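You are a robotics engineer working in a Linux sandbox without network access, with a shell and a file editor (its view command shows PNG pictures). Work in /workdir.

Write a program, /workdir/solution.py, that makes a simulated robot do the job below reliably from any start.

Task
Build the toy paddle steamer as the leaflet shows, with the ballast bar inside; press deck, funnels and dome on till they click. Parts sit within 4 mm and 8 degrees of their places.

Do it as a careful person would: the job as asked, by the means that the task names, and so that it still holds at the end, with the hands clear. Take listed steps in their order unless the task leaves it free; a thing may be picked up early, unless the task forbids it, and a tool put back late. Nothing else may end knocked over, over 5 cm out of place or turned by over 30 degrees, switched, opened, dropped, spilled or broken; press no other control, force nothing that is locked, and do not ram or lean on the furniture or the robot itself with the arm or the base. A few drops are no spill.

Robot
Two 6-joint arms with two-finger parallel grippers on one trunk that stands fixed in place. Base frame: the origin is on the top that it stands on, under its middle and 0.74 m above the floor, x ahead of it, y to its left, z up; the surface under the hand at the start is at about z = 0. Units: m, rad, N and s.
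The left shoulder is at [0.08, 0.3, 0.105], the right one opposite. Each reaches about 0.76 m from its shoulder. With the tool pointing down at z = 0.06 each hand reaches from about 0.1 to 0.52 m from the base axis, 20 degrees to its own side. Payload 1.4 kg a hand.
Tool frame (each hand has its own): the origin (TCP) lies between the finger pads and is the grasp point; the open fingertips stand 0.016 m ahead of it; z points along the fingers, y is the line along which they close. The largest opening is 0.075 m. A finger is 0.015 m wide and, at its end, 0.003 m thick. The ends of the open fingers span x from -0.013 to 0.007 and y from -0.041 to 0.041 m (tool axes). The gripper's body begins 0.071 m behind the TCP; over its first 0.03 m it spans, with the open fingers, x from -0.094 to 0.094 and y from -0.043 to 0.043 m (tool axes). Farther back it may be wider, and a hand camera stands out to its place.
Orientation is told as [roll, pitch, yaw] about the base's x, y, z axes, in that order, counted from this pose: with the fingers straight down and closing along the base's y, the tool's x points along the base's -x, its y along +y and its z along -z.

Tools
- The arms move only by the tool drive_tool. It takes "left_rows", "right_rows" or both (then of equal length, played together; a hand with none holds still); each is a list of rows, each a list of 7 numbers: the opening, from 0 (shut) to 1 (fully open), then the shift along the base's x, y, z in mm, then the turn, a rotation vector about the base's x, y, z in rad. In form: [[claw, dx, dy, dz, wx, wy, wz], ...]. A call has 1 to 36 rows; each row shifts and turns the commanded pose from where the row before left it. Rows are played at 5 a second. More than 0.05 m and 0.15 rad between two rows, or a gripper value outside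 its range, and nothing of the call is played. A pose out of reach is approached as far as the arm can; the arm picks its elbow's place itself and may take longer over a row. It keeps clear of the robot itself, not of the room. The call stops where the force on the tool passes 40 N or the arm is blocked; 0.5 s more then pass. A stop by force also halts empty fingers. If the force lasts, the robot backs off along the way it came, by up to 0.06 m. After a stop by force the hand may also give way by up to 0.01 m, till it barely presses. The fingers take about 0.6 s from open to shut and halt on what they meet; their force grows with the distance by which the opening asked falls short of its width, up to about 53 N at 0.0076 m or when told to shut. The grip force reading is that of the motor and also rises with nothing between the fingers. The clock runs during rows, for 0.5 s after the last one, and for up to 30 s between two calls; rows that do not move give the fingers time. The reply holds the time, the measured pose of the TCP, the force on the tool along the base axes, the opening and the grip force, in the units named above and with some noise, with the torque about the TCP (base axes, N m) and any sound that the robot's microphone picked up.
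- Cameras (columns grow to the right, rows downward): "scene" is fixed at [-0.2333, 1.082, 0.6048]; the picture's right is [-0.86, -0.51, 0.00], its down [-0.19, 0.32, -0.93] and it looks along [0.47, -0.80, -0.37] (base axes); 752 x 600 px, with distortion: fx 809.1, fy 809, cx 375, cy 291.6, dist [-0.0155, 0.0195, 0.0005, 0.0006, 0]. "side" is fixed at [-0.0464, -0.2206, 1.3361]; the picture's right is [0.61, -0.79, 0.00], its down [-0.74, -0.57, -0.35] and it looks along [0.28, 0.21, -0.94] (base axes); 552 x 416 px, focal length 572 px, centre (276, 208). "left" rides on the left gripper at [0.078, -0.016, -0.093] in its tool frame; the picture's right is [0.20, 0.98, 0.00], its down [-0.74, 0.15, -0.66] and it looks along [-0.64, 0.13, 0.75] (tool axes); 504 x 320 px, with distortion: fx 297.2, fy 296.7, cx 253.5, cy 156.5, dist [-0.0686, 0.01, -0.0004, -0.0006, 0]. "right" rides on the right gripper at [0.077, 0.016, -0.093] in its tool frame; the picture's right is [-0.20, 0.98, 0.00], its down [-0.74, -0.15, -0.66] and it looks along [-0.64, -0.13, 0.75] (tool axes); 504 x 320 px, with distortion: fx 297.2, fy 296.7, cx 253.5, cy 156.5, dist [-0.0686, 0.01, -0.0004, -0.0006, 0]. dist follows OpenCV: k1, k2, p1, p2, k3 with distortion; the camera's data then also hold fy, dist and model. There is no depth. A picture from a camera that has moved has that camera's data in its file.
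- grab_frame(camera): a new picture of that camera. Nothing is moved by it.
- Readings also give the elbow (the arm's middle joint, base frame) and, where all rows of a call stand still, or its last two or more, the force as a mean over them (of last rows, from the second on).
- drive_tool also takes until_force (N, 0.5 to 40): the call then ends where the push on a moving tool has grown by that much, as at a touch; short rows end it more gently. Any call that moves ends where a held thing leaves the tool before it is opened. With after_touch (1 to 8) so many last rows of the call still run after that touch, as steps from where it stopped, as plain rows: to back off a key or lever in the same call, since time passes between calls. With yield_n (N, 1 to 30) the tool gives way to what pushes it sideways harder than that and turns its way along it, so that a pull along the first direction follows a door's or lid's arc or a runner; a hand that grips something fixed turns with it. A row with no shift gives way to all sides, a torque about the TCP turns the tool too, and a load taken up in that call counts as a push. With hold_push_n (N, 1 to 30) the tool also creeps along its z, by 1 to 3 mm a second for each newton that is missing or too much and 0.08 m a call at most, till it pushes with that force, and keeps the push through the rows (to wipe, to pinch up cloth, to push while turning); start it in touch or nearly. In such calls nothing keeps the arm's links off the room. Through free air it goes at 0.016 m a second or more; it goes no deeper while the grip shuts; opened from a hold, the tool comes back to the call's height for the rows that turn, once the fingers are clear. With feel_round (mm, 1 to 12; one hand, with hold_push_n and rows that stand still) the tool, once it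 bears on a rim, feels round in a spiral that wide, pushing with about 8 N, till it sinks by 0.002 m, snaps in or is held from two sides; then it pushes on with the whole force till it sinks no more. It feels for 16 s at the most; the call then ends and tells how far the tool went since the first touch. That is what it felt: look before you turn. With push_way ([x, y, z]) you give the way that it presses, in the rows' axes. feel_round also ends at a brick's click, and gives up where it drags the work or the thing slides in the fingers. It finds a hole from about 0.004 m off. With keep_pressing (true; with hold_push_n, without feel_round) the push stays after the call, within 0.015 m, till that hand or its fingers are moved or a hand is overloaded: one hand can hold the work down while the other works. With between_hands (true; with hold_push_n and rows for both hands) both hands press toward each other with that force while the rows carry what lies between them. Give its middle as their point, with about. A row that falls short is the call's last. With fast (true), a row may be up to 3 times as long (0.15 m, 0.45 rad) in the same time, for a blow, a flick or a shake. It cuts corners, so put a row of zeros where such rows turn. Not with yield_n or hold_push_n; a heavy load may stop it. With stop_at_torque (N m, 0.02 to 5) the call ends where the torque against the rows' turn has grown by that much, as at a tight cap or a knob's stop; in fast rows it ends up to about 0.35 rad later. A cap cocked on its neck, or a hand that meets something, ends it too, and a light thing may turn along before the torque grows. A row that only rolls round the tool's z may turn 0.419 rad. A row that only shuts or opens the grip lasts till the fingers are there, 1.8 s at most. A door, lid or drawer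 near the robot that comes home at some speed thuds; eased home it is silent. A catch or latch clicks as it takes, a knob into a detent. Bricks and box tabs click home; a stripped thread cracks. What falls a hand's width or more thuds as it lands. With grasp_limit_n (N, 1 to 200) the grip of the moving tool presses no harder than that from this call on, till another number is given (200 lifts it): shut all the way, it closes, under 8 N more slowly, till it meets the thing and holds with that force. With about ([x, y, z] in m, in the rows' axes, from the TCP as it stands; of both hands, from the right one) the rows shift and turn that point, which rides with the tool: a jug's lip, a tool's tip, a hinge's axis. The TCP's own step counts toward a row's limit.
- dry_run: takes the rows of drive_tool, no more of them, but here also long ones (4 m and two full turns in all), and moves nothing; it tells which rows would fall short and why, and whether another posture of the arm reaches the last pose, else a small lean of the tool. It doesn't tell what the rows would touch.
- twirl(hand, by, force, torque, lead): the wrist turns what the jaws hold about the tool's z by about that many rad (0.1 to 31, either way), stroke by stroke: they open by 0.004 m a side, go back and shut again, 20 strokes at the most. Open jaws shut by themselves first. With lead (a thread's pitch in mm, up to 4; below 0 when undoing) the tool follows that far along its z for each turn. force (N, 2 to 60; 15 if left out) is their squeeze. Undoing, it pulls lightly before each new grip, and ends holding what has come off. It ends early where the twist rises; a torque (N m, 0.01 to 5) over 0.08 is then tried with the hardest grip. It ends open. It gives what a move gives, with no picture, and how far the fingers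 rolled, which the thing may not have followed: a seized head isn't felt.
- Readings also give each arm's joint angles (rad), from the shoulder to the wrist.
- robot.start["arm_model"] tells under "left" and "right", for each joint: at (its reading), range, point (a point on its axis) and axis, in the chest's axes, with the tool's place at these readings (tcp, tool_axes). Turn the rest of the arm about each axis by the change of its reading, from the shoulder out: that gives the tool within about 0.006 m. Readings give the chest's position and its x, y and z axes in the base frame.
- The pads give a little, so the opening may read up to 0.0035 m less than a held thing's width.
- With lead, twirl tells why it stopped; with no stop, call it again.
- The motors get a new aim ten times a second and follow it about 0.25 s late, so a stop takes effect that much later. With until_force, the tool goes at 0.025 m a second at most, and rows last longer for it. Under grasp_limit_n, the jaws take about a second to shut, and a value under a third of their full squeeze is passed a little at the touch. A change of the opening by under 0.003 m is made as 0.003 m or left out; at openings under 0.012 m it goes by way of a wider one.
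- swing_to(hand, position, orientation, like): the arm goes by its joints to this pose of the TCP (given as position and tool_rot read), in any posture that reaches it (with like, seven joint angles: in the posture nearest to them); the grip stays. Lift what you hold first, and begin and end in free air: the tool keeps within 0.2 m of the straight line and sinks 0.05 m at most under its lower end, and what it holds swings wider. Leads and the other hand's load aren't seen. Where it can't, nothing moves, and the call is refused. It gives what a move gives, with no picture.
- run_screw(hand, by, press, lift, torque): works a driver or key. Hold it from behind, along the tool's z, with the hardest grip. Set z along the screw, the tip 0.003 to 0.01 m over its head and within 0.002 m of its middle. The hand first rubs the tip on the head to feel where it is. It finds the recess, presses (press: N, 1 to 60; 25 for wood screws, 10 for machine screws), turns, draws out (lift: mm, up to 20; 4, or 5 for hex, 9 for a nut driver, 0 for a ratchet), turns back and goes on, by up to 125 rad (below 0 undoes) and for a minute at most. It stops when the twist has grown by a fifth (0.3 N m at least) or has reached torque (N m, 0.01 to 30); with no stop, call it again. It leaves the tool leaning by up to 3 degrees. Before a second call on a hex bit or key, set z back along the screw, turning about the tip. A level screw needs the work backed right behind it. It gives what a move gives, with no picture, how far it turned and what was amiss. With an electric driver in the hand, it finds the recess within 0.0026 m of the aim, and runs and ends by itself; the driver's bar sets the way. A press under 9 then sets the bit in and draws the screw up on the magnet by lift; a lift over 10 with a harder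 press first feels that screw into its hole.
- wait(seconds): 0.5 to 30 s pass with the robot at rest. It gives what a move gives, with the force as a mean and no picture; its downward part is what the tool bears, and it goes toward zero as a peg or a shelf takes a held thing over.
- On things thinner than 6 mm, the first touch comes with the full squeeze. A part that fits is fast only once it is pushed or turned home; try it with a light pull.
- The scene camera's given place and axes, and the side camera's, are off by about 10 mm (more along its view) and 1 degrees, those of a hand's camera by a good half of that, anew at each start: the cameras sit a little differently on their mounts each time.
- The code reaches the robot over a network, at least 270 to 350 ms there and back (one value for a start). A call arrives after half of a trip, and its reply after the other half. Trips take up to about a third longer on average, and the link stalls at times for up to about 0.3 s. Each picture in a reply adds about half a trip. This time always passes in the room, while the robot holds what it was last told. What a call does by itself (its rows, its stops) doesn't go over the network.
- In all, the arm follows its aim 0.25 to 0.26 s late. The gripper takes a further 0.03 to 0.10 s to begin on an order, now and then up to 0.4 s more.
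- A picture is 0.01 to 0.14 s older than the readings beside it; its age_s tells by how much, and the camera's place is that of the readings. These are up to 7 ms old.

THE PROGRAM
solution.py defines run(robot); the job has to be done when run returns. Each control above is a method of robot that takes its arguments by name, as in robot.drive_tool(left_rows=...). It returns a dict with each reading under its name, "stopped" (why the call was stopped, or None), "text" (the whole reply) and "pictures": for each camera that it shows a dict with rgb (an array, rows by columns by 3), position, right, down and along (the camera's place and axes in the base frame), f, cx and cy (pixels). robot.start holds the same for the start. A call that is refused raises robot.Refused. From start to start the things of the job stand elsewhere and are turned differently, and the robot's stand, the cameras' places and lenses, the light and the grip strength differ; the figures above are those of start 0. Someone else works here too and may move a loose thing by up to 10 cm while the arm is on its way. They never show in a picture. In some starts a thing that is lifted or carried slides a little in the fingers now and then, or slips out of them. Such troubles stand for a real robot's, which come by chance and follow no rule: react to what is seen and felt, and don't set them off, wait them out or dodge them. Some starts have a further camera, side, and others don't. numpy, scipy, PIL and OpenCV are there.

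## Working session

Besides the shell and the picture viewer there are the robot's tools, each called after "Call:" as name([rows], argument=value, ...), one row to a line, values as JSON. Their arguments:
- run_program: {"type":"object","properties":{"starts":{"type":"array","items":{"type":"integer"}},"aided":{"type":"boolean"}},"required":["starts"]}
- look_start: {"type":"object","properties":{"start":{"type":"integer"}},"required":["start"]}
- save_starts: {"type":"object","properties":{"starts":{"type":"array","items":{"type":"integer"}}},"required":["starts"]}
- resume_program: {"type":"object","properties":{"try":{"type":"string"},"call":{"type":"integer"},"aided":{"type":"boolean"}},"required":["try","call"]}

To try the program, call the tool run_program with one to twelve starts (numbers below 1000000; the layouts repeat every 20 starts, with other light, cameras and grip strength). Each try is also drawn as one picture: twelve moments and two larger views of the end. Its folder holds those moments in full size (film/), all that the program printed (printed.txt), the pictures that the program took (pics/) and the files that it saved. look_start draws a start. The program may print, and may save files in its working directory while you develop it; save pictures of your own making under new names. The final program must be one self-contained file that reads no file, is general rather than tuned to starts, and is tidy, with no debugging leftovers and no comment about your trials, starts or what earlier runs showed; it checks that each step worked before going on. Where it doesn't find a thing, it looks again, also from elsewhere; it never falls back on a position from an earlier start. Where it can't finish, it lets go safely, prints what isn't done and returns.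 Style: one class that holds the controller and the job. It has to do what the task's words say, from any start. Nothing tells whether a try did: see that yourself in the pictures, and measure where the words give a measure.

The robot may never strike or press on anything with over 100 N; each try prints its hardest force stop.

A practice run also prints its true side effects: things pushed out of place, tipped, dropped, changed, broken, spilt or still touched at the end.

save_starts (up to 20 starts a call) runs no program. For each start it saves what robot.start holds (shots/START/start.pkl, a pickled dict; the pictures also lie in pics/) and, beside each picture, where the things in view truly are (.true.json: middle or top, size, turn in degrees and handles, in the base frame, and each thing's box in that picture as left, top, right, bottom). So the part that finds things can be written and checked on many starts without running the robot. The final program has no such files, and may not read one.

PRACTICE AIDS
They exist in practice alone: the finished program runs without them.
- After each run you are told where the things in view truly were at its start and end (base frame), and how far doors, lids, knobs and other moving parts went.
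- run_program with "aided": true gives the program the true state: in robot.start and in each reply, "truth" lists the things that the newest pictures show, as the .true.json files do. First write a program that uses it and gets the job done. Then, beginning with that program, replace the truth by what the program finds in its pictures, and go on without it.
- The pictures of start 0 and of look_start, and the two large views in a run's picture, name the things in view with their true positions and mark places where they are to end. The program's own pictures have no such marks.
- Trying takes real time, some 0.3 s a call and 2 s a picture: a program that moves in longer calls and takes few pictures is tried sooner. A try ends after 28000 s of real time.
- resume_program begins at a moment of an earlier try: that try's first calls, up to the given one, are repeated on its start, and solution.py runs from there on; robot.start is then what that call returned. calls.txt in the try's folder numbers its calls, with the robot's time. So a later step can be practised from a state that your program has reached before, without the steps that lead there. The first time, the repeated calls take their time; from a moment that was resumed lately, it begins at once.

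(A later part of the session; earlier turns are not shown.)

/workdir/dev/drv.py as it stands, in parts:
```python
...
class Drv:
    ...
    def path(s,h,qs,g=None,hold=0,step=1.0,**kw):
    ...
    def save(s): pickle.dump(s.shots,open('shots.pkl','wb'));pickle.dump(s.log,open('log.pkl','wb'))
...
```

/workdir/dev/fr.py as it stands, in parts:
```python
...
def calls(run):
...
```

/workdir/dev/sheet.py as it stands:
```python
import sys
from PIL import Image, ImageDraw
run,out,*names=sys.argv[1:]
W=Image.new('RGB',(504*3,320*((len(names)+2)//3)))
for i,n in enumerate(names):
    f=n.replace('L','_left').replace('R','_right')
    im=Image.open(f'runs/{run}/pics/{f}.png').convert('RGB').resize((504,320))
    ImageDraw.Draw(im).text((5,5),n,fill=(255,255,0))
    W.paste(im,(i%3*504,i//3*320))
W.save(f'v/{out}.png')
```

View /workdir/v/s280_284.png

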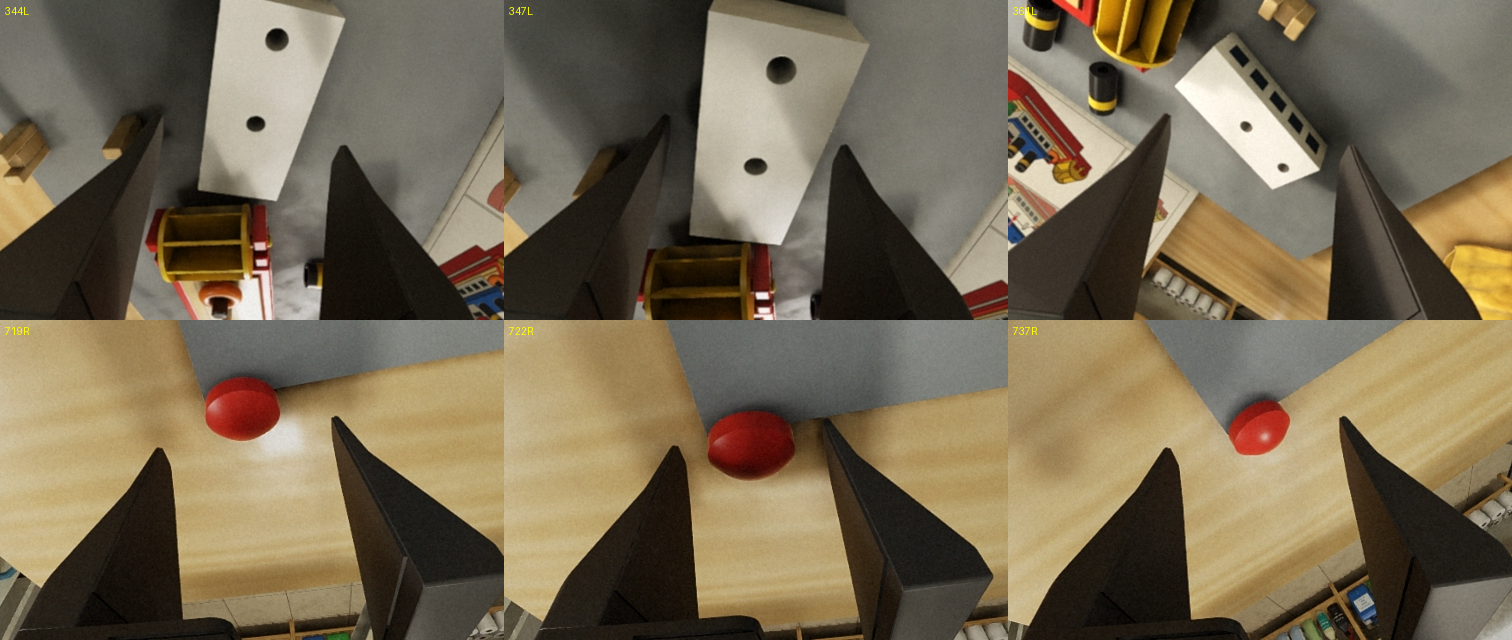

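Call:
run_program(starts=[290,291,292,293,294,295,296,297,298,299])

```text
start 290: the program ran to its end; ended at 1818 s after 977 calls; force stops 0; side effects: none; picture: runs/047_start290/film.png
truly, at the start (base frame, m): ballast bar middle [0.236, 0.444, 0.017], turned -80.0 degrees; paddle wheel middle [0.27, 0.329, 0.036], turned -90.0 degrees; toy cabin middle [0.339, 0.444, 0.023], turned 89.0 degrees; cabin roof middle [0.465, -0.07, 0.03], turned -90.0 degrees; toy wheelhouse middle [0.32, -0.177, 0.028], turned -138.0 degrees; toy lifebuoy middle [0.211, -0.241, 0.01], turned -94.0 degrees; toy barrel middle [0.204, -0.172, 0.013], turned -84.0 degrees; toy mast middle [0.275, -0.06, 0.049], turned -90.0 degrees; toy deck middle [0.48, 0.434, 0.04], turned -166.0 degrees; toy funnel middle [0.323, -0.067, 0.02], turned 135.0 degrees; toy funnel middle [0.479, 0.021, 0.02], turned 148.0 degrees; wheelhouse dome middle [0.461, -0.241, 0.015], turned 70.0 degrees; grey work board middle [0.365, 0.13, 0.02], turned -90.0 degrees; toy hull middle [0.345, 0.131, 0.037], turned -90.0 degrees; paddle steamer leaflet middle [0.619, 0.109, 0.133], turned -91.0 degrees; yellow t-shirt middle [0.324, 0.664, 0.032], its own corners (two of the hem, then the upper outer ends) [[0.235, 0.656, 0.002], [0.309, 0.669, 0.001], [0.368, 0.566, 0.001], [0.265, 0.74, 0.001]], the middle of its top edge [0.411, 0.641, 0.002], 22% lying open
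truly, at the end (base frame, m): ballast bar middle [0.341, 0.139, 0.023], turned 90.0 degrees; paddle wheel middle [0.34, 0.263, 0.043], turned -90.0 degrees; toy cabin middle [0.341, 0.134, 0.063], turned -90.0 degrees; cabin roof middle [0.341, 0.135, 0.088], turned -90.0 degrees; toy wheelhouse middle [0.341, 0.099, 0.105], turned -90.0 degrees; toy lifebuoy middle [0.341, 0.208, 0.054], turned 147.0 degrees; toy barrel middle [0.342, 0.065, 0.062], turned 154.0 degrees; toy mast middle [0.342, 0.021, 0.087], turned 106.0 degrees; toy deck middle [0.342, 0.139, 0.068], turned -90.0 degrees; toy funnel middle [0.341, 0.173, 0.108], turned 90.0 degrees; toy funnel middle [0.342, 0.133, 0.108], turned -59.0 degrees; wheelhouse dome middle [0.341, 0.099, 0.125], turned -106.0 degrees; yellow t-shirt middle [0.324, 0.664, 0.032], its own corners (two of the hem, then the upper outer ends) [[0.235, 0.656, 0.002], [0.309, 0.669, 0.001], [0.368, 0.566, 0.001], [0.265, 0.74, 0.001]], the middle of its top edge [0.411, 0.641, 0.002], 22% lying open; toy hull middle [0.342, 0.134, 0.037], turned -90.0 degrees; grey work board middle [0.365, 0.13, 0.02], turned -90.0 degrees
Mishap: the cabin is not where it was
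The steamer is built.

start 291: the program ran to its end; ended at 1304 s after 664 calls; force stops 0; side effects: none; picture: runs/047_start291/film.png
truly, at the start (base frame, m): ballast bar middle [0.268, 0.213, 0.017], turned -96.0 degrees; paddle wheel middle [0.22, 0.129, 0.036], turned -90.0 degrees; toy cabin middle [0.158, 0.019, 0.022], turned -120.0 degrees; cabin roof middle [0.415, -0.27, 0.03], turned -90.0 degrees; toy wheelhouse middle [0.461, -0.452, 0.019], turned -163.0 degrees; toy lifebuoy middle [0.15, -0.416, 0.01], turned 22.0 degrees; toy barrel middle [0.394, -0.443, 0.013], turned 153.0 degrees; toy mast middle [0.225, -0.26, 0.049], turned -90.0 degrees; toy deck middle [0.422, 0.244, 0.04], turned 105.0 degrees; toy funnel middle [0.37, -0.14, 0.02], turned 121.0 degrees; toy funnel middle [0.383, -0.097, 0.02], turned 153.0 degrees; wheelhouse dome middle [0.236, -0.408, 0.018], turned -26.0 degrees; yellow t-shirt middle [0.274, 0.464, 0.032], its own corners (two of the hem, then the upper outer ends) [[0.185, 0.456, 0.002], [0.259, 0.469, 0.001], [0.318, 0.366, 0.001], [0.215, 0.54, 0.001]], the middle of its top edge [0.361, 0.441, 0.002], 22% lying open; toy hull middle [0.295, -0.069, 0.037], turned -90.0 degrees; grey work board middle [0.315, -0.07, 0.02], turned -90.0 degrees; paddle steamer leaflet middle [0.565, -0.07, 0.133], turned -90.0 degrees
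truly, at the end (base frame, m): ballast bar middle [0.293, -0.058, 0.023], turned -91.0 degrees; paddle wheel middle [0.294, 0.066, 0.043], turned -90.0 degrees; toy cabin middle [0.294, -0.062, 0.063], turned -90.0 degrees; cabin roof middle [0.293, -0.063, 0.088], turned -90.0 degrees; toy wheelhouse middle [0.293, -0.098, 0.105], turned -1.0 degrees; toy lifebuoy middle [0.294, 0.011, 0.054], turned 170.0 degrees; toy barrel middle [0.293, -0.132, 0.062], turned -178.0 degrees; toy mast middle [0.293, -0.176, 0.087], turned -76.0 degrees; toy deck middle [0.294, -0.058, 0.068], turned -90.0 degrees; toy funnel middle [0.294, -0.064, 0.108], turned -89.0 degrees; toy funnel middle [0.294, -0.024, 0.108], turned 165.0 degrees; wheelhouse dome middle [0.293, -0.098, 0.125], turned 77.0 degrees; yellow t-shirt middle [0.274, 0.464, 0.032], its own corners (two of the hem, then the upper outer ends) [[0.185, 0.456, 0.002], [0.259, 0.469, 0.001], [0.318, 0.366, 0.001], [0.215, 0.54, 0.001]], the middle of its top edge [0.361, 0.441, 0.002], 22% lying open; toy hull middle [0.294, -0.063, 0.037], turned -90.0 degrees; grey work board middle [0.315, -0.07, 0.02], turned -90.0 degrees
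The steamer is built.

start 292: the program ran to its end; ended at 1450 s after 726 calls; force stops 0; side effects: none; picture: runs/047_start292/film.png
truly, at the start (base frame, m): ballast bar middle [0.235, 0.349, 0.017], turned -70.0 degrees; paddle wheel middle [0.22, 0.229, 0.036], turned -90.0 degrees; toy cabin middle [0.315, 0.3, 0.023], turned -90.0 degrees; cabin roof middle [0.415, -0.17, 0.03], turned -90.0 degrees; toy wheelhouse middle [0.274, -0.306, 0.028], turned -87.0 degrees; toy lifebuoy middle [0.15, -0.223, 0.01], turned 148.0 degrees; toy barrel middle [0.232, -0.031, 0.022], turned -92.0 degrees; toy mast middle [0.225, -0.16, 0.049], turned -90.0 degrees; toy deck middle [0.474, 0.333, 0.039], turned -41.0 degrees; toy funnel middle [0.387, 0.051, 0.02], turned -40.0 degrees; toy funnel middle [0.282, -0.243, 0.02], turned 55.0 degrees; wheelhouse dome middle [0.166, -0.297, 0.018], turned 75.0 degrees; grey work board middle [0.315, 0.03, 0.02], turned -90.0 degrees; yellow t-shirt middle [0.274, 0.564, 0.032], its own corners (two of the hem, then the upper outer ends) [[0.185, 0.556, 0.002], [0.259, 0.569, 0.001], [0.318, 0.466, 0.001], [0.215, 0.64, 0.001]], the middle of its top edge [0.361, 0.541, 0.002], 22% lying open; paddle steamer leaflet middle [0.565, 0.03, 0.133], turned -90.0 degrees; toy hull middle [0.295, 0.031, 0.037], turned -90.0 degrees
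truly, at the end (base frame, m): ballast bar middle [0.291, 0.041, 0.023], turned -90.0 degrees; paddle wheel middle [0.289, 0.166, 0.043], turned 90.0 degrees; toy cabin middle [0.29, 0.037, 0.063], turned -90.0 degrees; cabin roof middle [0.29, 0.037, 0.088], turned -90.0 degrees; toy wheelhouse middle [0.29, 0.001, 0.105], turned -90.0 degrees; toy lifebuoy middle [0.29, 0.111, 0.054], turned -15.0 degrees; toy barrel middle [0.291, -0.032, 0.062], turned -62.0 degrees; toy mast middle [0.291, -0.076, 0.087], turned 60.0 degrees; toy deck middle [0.291, 0.042, 0.068], turned -90.0 degrees; toy funnel middle [0.29, 0.076, 0.108], turned 75.0 degrees; toy funnel middle [0.291, 0.036, 0.108], turned -45.0 degrees; wheelhouse dome middle [0.29, 0.001, 0.125], turned -60.0 degrees; yellow t-shirt middle [0.274, 0.564, 0.032], its own corners (two of the hem, then the upper outer ends) [[0.185, 0.556, 0.002], [0.259, 0.569, 0.001], [0.318, 0.466, 0.001], [0.215, 0.64, 0.001]], the middle of its top edge [0.361, 0.541, 0.002], 22% lying open
The steamer is built.

start 293: the program ran to its end; ended at 1679 s after 871 calls; force stops 0; side effects: none; picture: runs/047_start293/film.png
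truly, at the start (base frame, m): ballast bar middle [0.263, 0.354, 0.017], turned -90.0 degrees; paddle wheel middle [0.27, 0.279, 0.036], turned -90.0 degrees; toy cabin middle [0.28, 0.437, 0.023], turned 177.0 degrees; cabin roof middle [0.465, -0.12, 0.03], turned -90.0 degrees; toy wheelhouse middle [0.202, -0.256, 0.025], turned 28.0 degrees; toy lifebuoy middle [0.321, -0.289, 0.011], turned 172.0 degrees; toy barrel middle [0.462, -0.313, 0.01], turned -174.0 degrees; toy mast middle [0.275, -0.11, 0.049], turned -90.0 degrees; toy deck middle [0.514, 0.403, 0.04], turned 8.0 degrees; toy funnel middle [0.424, 0.031, 0.02], turned 156.0 degrees; toy funnel middle [0.451, 0.139, 0.02], turned 157.0 degrees; wheelhouse dome middle [0.521, -0.224, 0.016], turned -81.0 degrees; grey work board middle [0.365, 0.08, 0.02], turned -90.0 degrees; toy hull middle [0.345, 0.081, 0.037], turned -90.0 degrees; paddle steamer leaflet middle [0.621, 0.07, 0.133], turned -91.0 degrees; yellow t-shirt middle [0.324, 0.614, 0.032], its own corners (two of the hem, then the upper outer ends) [[0.235, 0.606, 0.002], [0.309, 0.619, 0.001], [0.368, 0.516, 0.001], [0.265, 0.69, 0.001]], the middle of its top edge [0.411, 0.591, 0.002], 22% lying open
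truly, at the end (base frame, m): paddle wheel middle [0.342, 0.214, 0.043], turned 90.0 degrees; toy cabin middle [0.344, 0.084, 0.063], turned -90.0 degrees; cabin roof middle [0.344, 0.084, 0.088], turned -90.0 degrees; toy wheelhouse middle [0.345, 0.048, 0.105], turned -179.0 degrees; toy lifebuoy middle [0.343, 0.158, 0.054], turned -10.0 degrees; toy barrel middle [0.344, 0.016, 0.062], turned 1.0 degrees; toy mast middle [0.344, -0.029, 0.087], turned -104.0 degrees; toy deck middle [0.344, 0.09, 0.068], turned -90.0 degrees; toy funnel middle [0.344, 0.124, 0.108], turned -27.0 degrees; toy funnel middle [0.344, 0.084, 0.108], turned -106.0 degrees; wheelhouse dome middle [0.345, 0.048, 0.125], turned -7.0 degrees; yellow t-shirt middle [0.324, 0.614, 0.032], its own corners (two of the hem, then the upper outer ends) [[0.235, 0.606, 0.002], [0.309, 0.619, 0.001], [0.368, 0.516, 0.001], [0.265, 0.69, 0.001]], the middle of its top edge [0.411, 0.591, 0.002], 22% lying open; toy hull middle [0.344, 0.084, 0.037], turned -90.0 degrees; grey work board middle [0.365, 0.08, 0.02], turned -90.0 degrees
The steamer is built.

start 294: the program ran to its end; ended at 1293 s after 693 calls; force stops 0; side effects: none; picture: runs/047_start294/film.png
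truly, at the start (base frame, m): ballast bar middle [0.208, 0.307, 0.015], turned 71.0 degrees; paddle wheel middle [0.27, 0.229, 0.036], turned -90.0 degrees; toy cabin middle [0.364, 0.347, 0.023], turned 1.0 degrees; cabin roof middle [0.465, -0.17, 0.03], turned -90.0 degrees; toy wheelhouse middle [0.349, -0.324, 0.028], turned -73.0 degrees; toy lifebuoy middle [0.212, -0.21, 0.013], turned 122.0 degrees; toy barrel middle [0.242, -0.278, 0.022], turned -147.0 degrees; toy mast middle [0.275, -0.16, 0.049], turned -90.0 degrees; toy deck middle [0.446, 0.206, 0.04], turned -100.0 degrees; toy funnel middle [0.498, -0.262, 0.02], turned 105.0 degrees; toy funnel middle [0.384, -0.161, 0.02], turned 75.0 degrees; wheelhouse dome middle [0.411, -0.272, 0.018], turned -166.0 degrees; grey work board middle [0.365, 0.03, 0.02], turned -90.0 degrees; paddle steamer leaflet middle [0.625, 0.103, 0.133], turned -90.0 degrees; yellow t-shirt middle [0.324, 0.564, 0.032], its own corners (two of the hem, then the upper outer ends) [[0.235, 0.556, 0.002], [0.309, 0.569, 0.001], [0.368, 0.466, 0.001], [0.265, 0.64, 0.001]], the middle of its top edge [0.411, 0.541, 0.002], 22% lying open; toy hull middle [0.345, 0.031, 0.037], turned -90.0 degrees
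truly, at the end (base frame, m): ballast bar middle [0.342, 0.039, 0.023], turned -90.0 degrees; paddle wheel middle [0.339, 0.164, 0.043], turned 91.0 degrees; toy cabin middle [0.342, 0.034, 0.063], turned -89.0 degrees; cabin roof middle [0.342, 0.035, 0.088], turned -90.0 degrees; toy wheelhouse middle [0.342, -0.001, 0.105], turned 90.0 degrees; toy lifebuoy middle [0.341, 0.109, 0.054], turned -37.0 degrees; toy barrel middle [0.342, -0.035, 0.062], turned -41.0 degrees; toy mast middle [0.343, -0.079, 0.087], turned -44.0 degrees; toy deck middle [0.342, 0.039, 0.068], turned -89.0 degrees; toy funnel middle [0.342, 0.033, 0.108], turned -43.0 degrees; toy funnel middle [0.341, 0.073, 0.108], turned 178.0 degrees; wheelhouse dome middle [0.342, -0.001, 0.125], turned -135.0 degrees; yellow t-shirt middle [0.324, 0.564, 0.032], its own corners (two of the hem, then the upper outer ends) [[0.235, 0.556, 0.002], [0.309, 0.569, 0.001], [0.368, 0.466, 0.001], [0.265, 0.64, 0.001]], the middle of its top edge [0.411, 0.541, 0.002], 22% lying open
The steamer is built.

start 295: the program ran to its end; ended at 1548 s after 789 calls; force stops 0; side effects: none; picture: runs/047_start295/film.png
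truly, at the start (base frame, m): ballast bar middle [0.201, 0.202, 0.014], turned -17.0 degrees; paddle wheel middle [0.27, 0.129, 0.036], turned -90.0 degrees; toy cabin middle [0.33, 0.269, 0.023], turned -32.0 degrees; cabin roof middle [0.465, -0.27, 0.03], turned -90.0 degrees; toy wheelhouse middle [0.531, -0.416, 0.024], turned -121.0 degrees; toy lifebuoy middle [0.371, -0.437, 0.011], turned -166.0 degrees; toy barrel middle [0.2, -0.334, 0.013], turned 82.0 degrees; toy mast middle [0.275, -0.26, 0.049], turned -90.0 degrees; toy deck middle [0.465, 0.165, 0.04], turned -90.0 degrees; toy funnel middle [0.477, -0.149, 0.02], turned 141.0 degrees; toy funnel middle [0.339, -0.25, 0.02], turned -166.0 degrees; wheelhouse dome middle [0.28, -0.445, 0.014], turned -52.0 degrees; yellow t-shirt middle [0.324, 0.464, 0.032], its own corners (two of the hem, then the upper outer ends) [[0.235, 0.456, 0.002], [0.309, 0.469, 0.001], [0.368, 0.366, 0.001], [0.265, 0.54, 0.001]], the middle of its top edge [0.411, 0.441, 0.002], 22% lying open; toy hull middle [0.345, -0.069, 0.037], turned -90.0 degrees; grey work board middle [0.365, -0.07, 0.02], turned -90.0 degrees; paddle steamer leaflet middle [0.615, -0.07, 0.133], turned -90.0 degrees
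truly, at the end (base frame, m): ballast bar middle [0.344, -0.06, 0.023], turned 90.0 degrees; paddle wheel middle [0.344, 0.064, 0.043], turned -90.0 degrees; toy cabin middle [0.344, -0.065, 0.063], turned -90.0 degrees; cabin roof middle [0.344, -0.065, 0.088], turned -90.0 degrees; toy wheelhouse middle [0.344, -0.101, 0.105], turned 0.0 degrees; toy lifebuoy middle [0.344, 0.009, 0.054], turned -44.0 degrees; toy barrel middle [0.344, -0.134, 0.062], turned 157.0 degrees; toy mast middle [0.344, -0.178, 0.087], turned 60.0 degrees; toy deck middle [0.344, -0.06, 0.068], turned -90.0 degrees; toy funnel middle [0.344, -0.026, 0.108], turned 116.0 degrees; toy funnel middle [0.344, -0.066, 0.108], turned 150.0 degrees; wheelhouse dome middle [0.344, -0.101, 0.125], turned 127.0 degrees; yellow t-shirt middle [0.324, 0.464, 0.032], its own corners (two of the hem, then the upper outer ends) [[0.235, 0.456, 0.002], [0.309, 0.469, 0.001], [0.368, 0.366, 0.001], [0.265, 0.54, 0.001]], the middle of its top edge [0.411, 0.441, 0.002], 22% lying open; toy hull middle [0.344, -0.066, 0.037], turned -90.0 degrees
Mishap: the right arm stopped: stopped in row 5 (right hand): the arm was blocked; the commanded pose is now the measured one
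The steamer is built.

start 296: the program ran to its end; ended at 1486 s after 769 calls; force stops 0; side effects: none; picture: runs/047_start296/film.png
truly, at the start (base frame, m): ballast bar middle [0.304, 0.427, 0.017], turned 84.0 degrees; paddle wheel middle [0.27, 0.329, 0.036], turned -90.0 degrees; toy cabin middle [0.365, 0.4, 0.023], turned -90.0 degrees; cabin roof middle [0.465, -0.07, 0.03], turned -90.0 degrees; toy wheelhouse middle [0.2, -0.067, 0.024], turned -54.0 degrees; toy lifebuoy middle [0.212, -0.131, 0.013], turned -74.0 degrees; toy barrel middle [0.252, -0.187, 0.022], turned -88.0 degrees; toy mast middle [0.275, -0.06, 0.049], turned -90.0 degrees; toy deck middle [0.511, 0.413, 0.04], turned 6.0 degrees; toy funnel middle [0.385, -0.102, 0.02], turned 160.0 degrees; toy funnel middle [0.415, 0.033, 0.02], turned -49.0 degrees; wheelhouse dome middle [0.371, -0.189, 0.018], turned -35.0 degrees; grey work board middle [0.365, 0.13, 0.02], turned -90.0 degrees; toy hull middle [0.345, 0.131, 0.037], turned -90.0 degrees; paddle steamer leaflet middle [0.626, 0.127, 0.133], turned -90.0 degrees; yellow t-shirt middle [0.324, 0.664, 0.032], its own corners (two of the hem, then the upper outer ends) [[0.235, 0.656, 0.002], [0.309, 0.669, 0.001], [0.368, 0.566, 0.001], [0.265, 0.74, 0.001]], the middle of its top edge [0.411, 0.641, 0.002], 22% lying open
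truly, at the end (base frame, m): ballast bar middle [0.341, 0.14, 0.023], turned -90.0 degrees; paddle wheel middle [0.34, 0.265, 0.043], turned 90.0 degrees; toy cabin middle [0.342, 0.136, 0.063], turned -88.0 degrees; cabin roof middle [0.342, 0.136, 0.088], turned -89.0 degrees; toy wheelhouse middle [0.343, 0.1, 0.105], turned 1.0 degrees; toy lifebuoy middle [0.341, 0.209, 0.054], turned -41.0 degrees; toy barrel middle [0.342, 0.067, 0.062], turned -71.0 degrees; toy mast middle [0.343, 0.022, 0.087], turned 137.0 degrees; toy deck middle [0.342, 0.141, 0.068], turned -90.0 degrees; toy funnel middle [0.342, 0.175, 0.108], turned 170.0 degrees; toy funnel middle [0.342, 0.135, 0.108], turned -169.0 degrees; wheelhouse dome middle [0.343, 0.1, 0.125], turned 11.0 degrees; yellow t-shirt middle [0.324, 0.664, 0.032], its own corners (two of the hem, then the upper outer ends) [[0.235, 0.656, 0.002], [0.309, 0.669, 0.001], [0.368, 0.566, 0.001], [0.265, 0.74, 0.001]], the middle of its top edge [0.411, 0.641, 0.002], 22% lying open; toy hull middle [0.342, 0.135, 0.037], turned -90.0 degrees; grey work board middle [0.365, 0.13, 0.02], turned -90.0 degrees
The steamer is built.

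start 297: the program ran to its end; ended at 1418 s after 733 calls; force stops 0; side effects: none; picture: runs/047_start297/film.png
truly, at the start (base frame, m): ballast bar middle [0.159, 0.069, 0.016], turned 142.0 degrees; paddle wheel middle [0.22, 0.179, 0.036], turned -90.0 degrees; toy cabin middle [0.289, 0.314, 0.023], turned -117.0 degrees; cabin roof middle [0.415, -0.22, 0.03], turned -90.0 degrees; toy wheelhouse middle [0.27, -0.361, 0.028], turned -146.0 degrees; toy lifebuoy middle [0.172, -0.353, 0.014], turned -128.0 degrees; toy barrel middle [0.373, -0.377, 0.022], turned -20.0 degrees; toy mast middle [0.225, -0.21, 0.049], turned -90.0 degrees; toy deck middle [0.415, 0.215, 0.04], turned -90.0 degrees; toy funnel middle [0.495, -0.275, 0.011], turned -165.0 degrees; toy funnel middle [0.276, -0.294, 0.02], turned -151.0 degrees; wheelhouse dome middle [0.415, -0.33, 0.018], turned -90.0 degrees; yellow t-shirt middle [0.274, 0.514, 0.032], its own corners (two of the hem, then the upper outer ends) [[0.185, 0.506, 0.002], [0.259, 0.519, 0.001], [0.318, 0.416, 0.001], [0.215, 0.59, 0.001]], the middle of its top edge [0.361, 0.491, 0.002], 22% lying open; toy hull middle [0.295, -0.019, 0.037], turned -90.0 degrees; grey work board middle [0.315, -0.02, 0.02], turned -90.0 degrees; paddle steamer leaflet middle [0.565, -0.02, 0.133], turned -90.0 degrees
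truly, at the end (base frame, m): ballast bar middle [0.291, -0.01, 0.023], turned 90.0 degrees; paddle wheel middle [0.289, 0.114, 0.043], turned -90.0 degrees; toy cabin middle [0.291, -0.015, 0.063], turned -90.0 degrees; cabin roof middle [0.291, -0.015, 0.088], turned -90.0 degrees; toy wheelhouse middle [0.292, -0.051, 0.105], turned -90.0 degrees; toy lifebuoy middle [0.291, 0.059, 0.054], turned 98.0 degrees; toy barrel middle [0.292, -0.085, 0.062], turned 11.0 degrees; toy mast middle [0.293, -0.128, 0.087], turned 105.0 degrees; toy deck middle [0.292, -0.011, 0.068], turned -90.0 degrees; toy funnel middle [0.292, 0.023, 0.108], turned 29.0 degrees; toy funnel middle [0.292, -0.017, 0.108], turned -178.0 degrees; wheelhouse dome middle [0.292, -0.051, 0.125], turned 0.0 degrees; yellow t-shirt middle [0.274, 0.514, 0.032], its own corners (two of the hem, then the upper outer ends) [[0.185, 0.506, 0.002], [0.259, 0.519, 0.001], [0.318, 0.416, 0.001], [0.215, 0.59, 0.001]], the middle of its top edge [0.361, 0.491, 0.002], 22% lying open
Mishap: the ballast bar is not where it was
The steamer is built.

start 298: the program ran to its end; ended at 1372 s after 708 calls; force stops 0; side effects: none; picture: runs/047_start298/film.png
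truly, at the start (base frame, m): ballast bar middle [0.22, 0.323, 0.017], turned -111.0 degrees; paddle wheel middle [0.27, 0.229, 0.036], turned -90.0 degrees; toy cabin middle [0.234, 0.095, 0.023], turned 31.0 degrees; cabin roof middle [0.465, -0.17, 0.03], turned -90.0 degrees; toy wheelhouse middle [0.23, -0.195, 0.028], turned -74.0 degrees; toy lifebuoy middle [0.412, -0.271, 0.014], turned -166.0 degrees; toy barrel middle [0.441, -0.364, 0.01], turned 4.0 degrees; toy mast middle [0.275, -0.16, 0.049], turned -90.0 degrees; toy deck middle [0.511, 0.338, 0.04], turned -144.0 degrees; toy funnel middle [0.471, -0.013, 0.02], turned -143.0 degrees; toy funnel middle [0.487, -0.267, 0.02], turned 129.0 degrees; wheelhouse dome middle [0.304, -0.277, 0.018], turned -177.0 degrees; grey work board middle [0.365, 0.03, 0.02], turned -90.0 degrees; yellow t-shirt middle [0.324, 0.564, 0.032], its own corners (two of the hem, then the upper outer ends) [[0.235, 0.556, 0.002], [0.309, 0.569, 0.001], [0.368, 0.466, 0.001], [0.265, 0.64, 0.001]], the middle of its top edge [0.411, 0.541, 0.002], 22% lying open; toy hull middle [0.345, 0.031, 0.037], turned -90.0 degrees; paddle steamer leaflet middle [0.615, 0.03, 0.133], turned -90.0 degrees
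truly, at the end (base frame, m): ballast bar middle [0.343, 0.04, 0.023], turned 89.0 degrees; paddle wheel middle [0.341, 0.165, 0.043], turned -89.0 degrees; toy cabin middle [0.343, 0.036, 0.063], turned -90.0 degrees; cabin roof middle [0.343, 0.036, 0.088], turned -90.0 degrees; toy wheelhouse middle [0.343, 0.0, 0.105], turned 2.0 degrees; toy lifebuoy middle [0.343, 0.109, 0.054], turned -105.0 degrees; toy barrel middle [0.344, -0.034, 0.062], turned 23.0 degrees; toy mast middle [0.344, -0.078, 0.087], turned 136.0 degrees; toy deck middle [0.343, 0.04, 0.068], turned -90.0 degrees; toy funnel middle [0.343, 0.074, 0.108], turned -159.0 degrees; toy funnel middle [0.343, 0.034, 0.108], turned -162.0 degrees; wheelhouse dome middle [0.343, 0.0, 0.125], turned -160.0 degrees; yellow t-shirt middle [0.324, 0.564, 0.032], its own corners (two of the hem, then the upper outer ends) [[0.235, 0.556, 0.002], [0.309, 0.569, 0.001], [0.368, 0.466, 0.001], [0.265, 0.64, 0.001]], the middle of its top edge [0.411, 0.541, 0.002], 22% lying open
The steamer is built.

start 299: the program ran to its end; ended at 1476 s after 763 calls; force stops 0; side effects: none; picture: runs/047_start299/film.png
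truly, at the start (base frame, m): ballast bar middle [0.2, 0.084, 0.017], turned -160.0 degrees; paddle wheel middle [0.22, 0.179, 0.036], turned -90.0 degrees; toy cabin middle [0.292, 0.32, 0.023], turned 69.0 degrees; cabin roof middle [0.415, -0.22, 0.03], turned -90.0 degrees; toy wheelhouse middle [0.479, -0.391, 0.023], turned 56.0 degrees; toy lifebuoy middle [0.176, -0.386, 0.012], turned -121.0 degrees; toy barrel middle [0.217, -0.299, 0.022], turned -123.0 degrees; toy mast middle [0.225, -0.21, 0.049], turned -90.0 degrees; toy deck middle [0.388, 0.275, 0.04], turned 92.0 degrees; toy funnel middle [0.368, 0.074, 0.02], turned 164.0 degrees; toy funnel middle [0.371, -0.118, 0.02], turned 99.0 degrees; wheelhouse dome middle [0.411, -0.372, 0.018], turned -98.0 degrees; yellow t-shirt middle [0.274, 0.514, 0.032], its own corners (two of the hem, then the upper outer ends) [[0.185, 0.506, 0.002], [0.259, 0.519, 0.001], [0.318, 0.416, 0.001], [0.215, 0.59, 0.001]], the middle of its top edge [0.361, 0.491, 0.002], 22% lying open; toy hull middle [0.295, -0.019, 0.037], turned -90.0 degrees; grey work board middle [0.315, -0.02, 0.02], turned -90.0 degrees; paddle steamer leaflet middle [0.565, -0.02, 0.133], turned -90.0 degrees
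truly, at the end (base frame, m): ballast bar middle [0.293, -0.011, 0.023], turned -90.0 degrees; paddle wheel middle [0.292, 0.114, 0.043], turned -90.0 degrees; toy cabin middle [0.294, -0.015, 0.063], turned -89.0 degrees; cabin roof middle [0.294, -0.015, 0.088], turned -89.0 degrees; toy wheelhouse middle [0.295, -0.05, 0.105], turned -179.0 degrees; toy lifebuoy middle [0.294, 0.058, 0.054], turned 19.0 degrees; toy barrel middle [0.294, -0.084, 0.062], turned -18.0 degrees; toy mast middle [0.295, -0.128, 0.087], turned 121.0 degrees; toy deck middle [0.294, -0.01, 0.068], turned -90.0 degrees; toy funnel middle [0.294, -0.016, 0.108], turned -58.0 degrees; toy funnel middle [0.294, 0.024, 0.108], turned -104.0 degrees; wheelhouse dome middle [0.295, -0.05, 0.125], turned 143.0 degrees; yellow t-shirt middle [0.274, 0.514, 0.032], its own corners (two of the hem, then the upper outer ends) [[0.185, 0.506, 0.002], [0.259, 0.519, 0.001], [0.318, 0.416, 0.001], [0.215, 0.59, 0.001]], the middle of its top edge [0.361, 0.491, 0.002], 22% lying open
Mishap: the wheelhouse is not where it was
The steamer is built.
```

```bash
cd /workdir && ls runs/047_start293/pics | grep png | tr '\n' ' ' | sed 's/_left.png/L/g; s/_right.png/R/g' | cut -c1-420; echo; grep swing runs/047_start295/calls.txt; python - <<'EOF'
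import glob,re,os
s=295
L=[l.split() for l in open(f'/workdir/runs/047_start{s}/calls.txt')]
call=[int(l[0]) for l in L if l[3]=='swing_to'][0]
g=[int(l[0]) for l in L if l[3]=='grab_frame']
P=sorted(os.path.basename(p)[:-4] for p in glob.glob(f'/workdir/runs/047_start{s}/pics/*.png') if '/000_' not in p)
k=sum(x<call for x in g)
print(list(zip(g,P))[k-4:k+10]);print([' '.join(l) for l in L[call-14:call+2]])
EOF
```

```text
000L 000R 000_scene.png 000_side.png 005L 008L 011L 015R 018R 021R 026L 029L 034L 038R 042R 046R 050L 052L 055L 057L 059L 064R 066R 069R 071R 073R 079L 082L 085L 087L 090L 092L 094L 098R 100R 103R 105R 107R 112L 115L 120L 123L 131L 134L 148L 153L 157L 160L 164L 168L 171L 179L 181L 184L 187L 188L 190L 193L 197L 202L 205L 208L 211L 216L 219L 226L 228L 244L 250L 254L 258R 261R 265R 268R 276R 281R 288R 293R 303R 306R 310

589 1161.1 s swing_to
592 1169.4 s swing_to
[(570, '625_right'), (573, '628_right'), (578, '633_right'), (582, '637_right'), (595, '651_left'), (598, '654_left'), (601, '657_left'), (604, '660_left'), (606, '662_left'), (608, '664_left'), (610, '666_left'), (612, '668_left'), (614, '670_left'), (618, '675_right')]
['576 1139.1 s drive_tool', '577 1140.8 s drive_tool', '578 1141.2 s grab_frame', '579 1143.3 s drive_tool', '580 1145.0 s drive_tool', '581 1146.7 s drive_tool', '582 1147.0 s grab_frame', '583 1150.8 s drive_tool', '584 1152.7 s drive_tool', '585 1154.5 s drive_tool', '586 1156.4 s drive_tool', '587 1158.5 s drive_tool', '588 1160.0 s drive_tool', '589 1161.1 s swing_to', '590 1162.3 s drive_tool', '591 1168.3 s drive_tool']
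```

```bash
cd /workdir && python dev/sheet.py 047_start293 a1 153L 157L 226L && python dev/sheet.py 047_start295 a2 633R 637R 654L && python - <<'EOF'
from PIL import Image
a,b=Image.open('/workdir/v/a1.png'),Image.open('/workdir/v/a2.png')
W=Image.new('RGB',(1512,640));W.paste(a,(0,0));W.paste(b,(0,320));W.save('/workdir/v/s293_295.png')
EOF
```

```text
(no output)
```

View /workdir/v/s293_295.png

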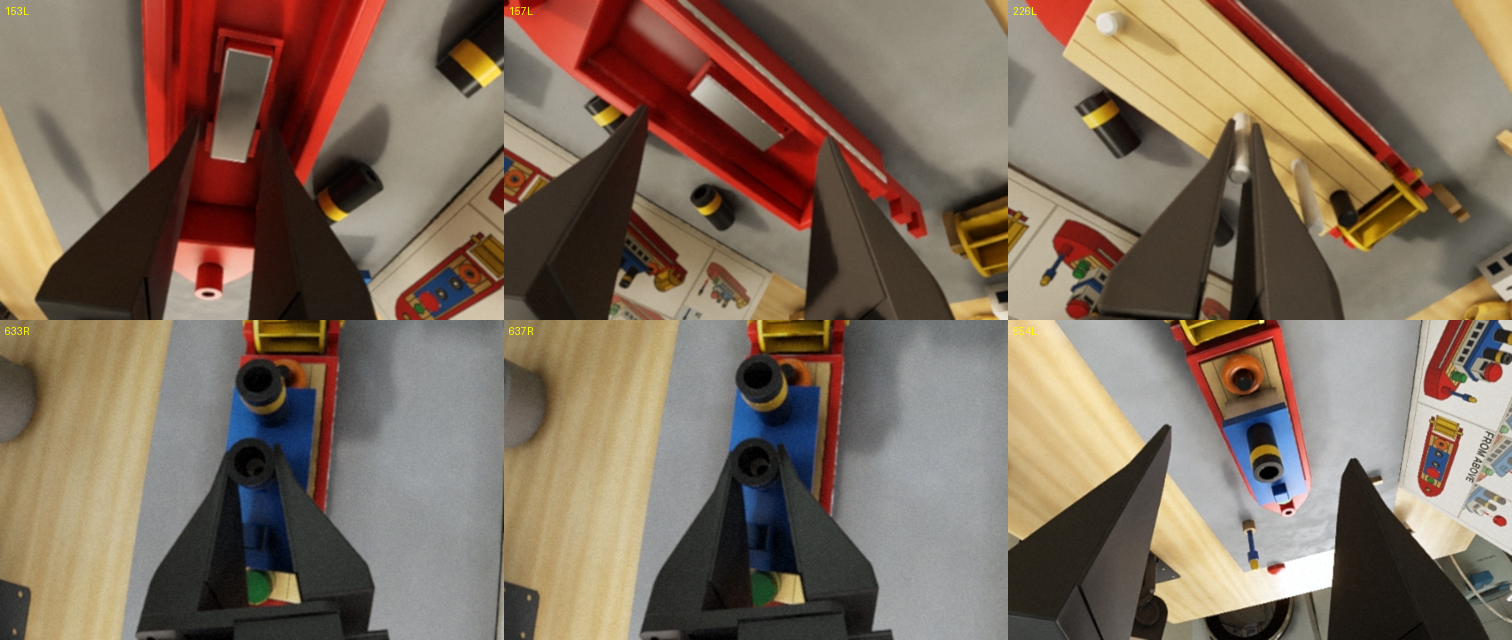

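```bash
cd /workdir && cmp solution.py runs/047_start299/solution.py && cmp solution.py runs/046_start280/solution.py && echo "same as tried" && grep -n "open(\|pickle\|truth\"\|sys.path" solution.py; tail -4 solution.py
```

```text
same as tried


def run(robot):
    SteamerBuilder(robot).build()
```

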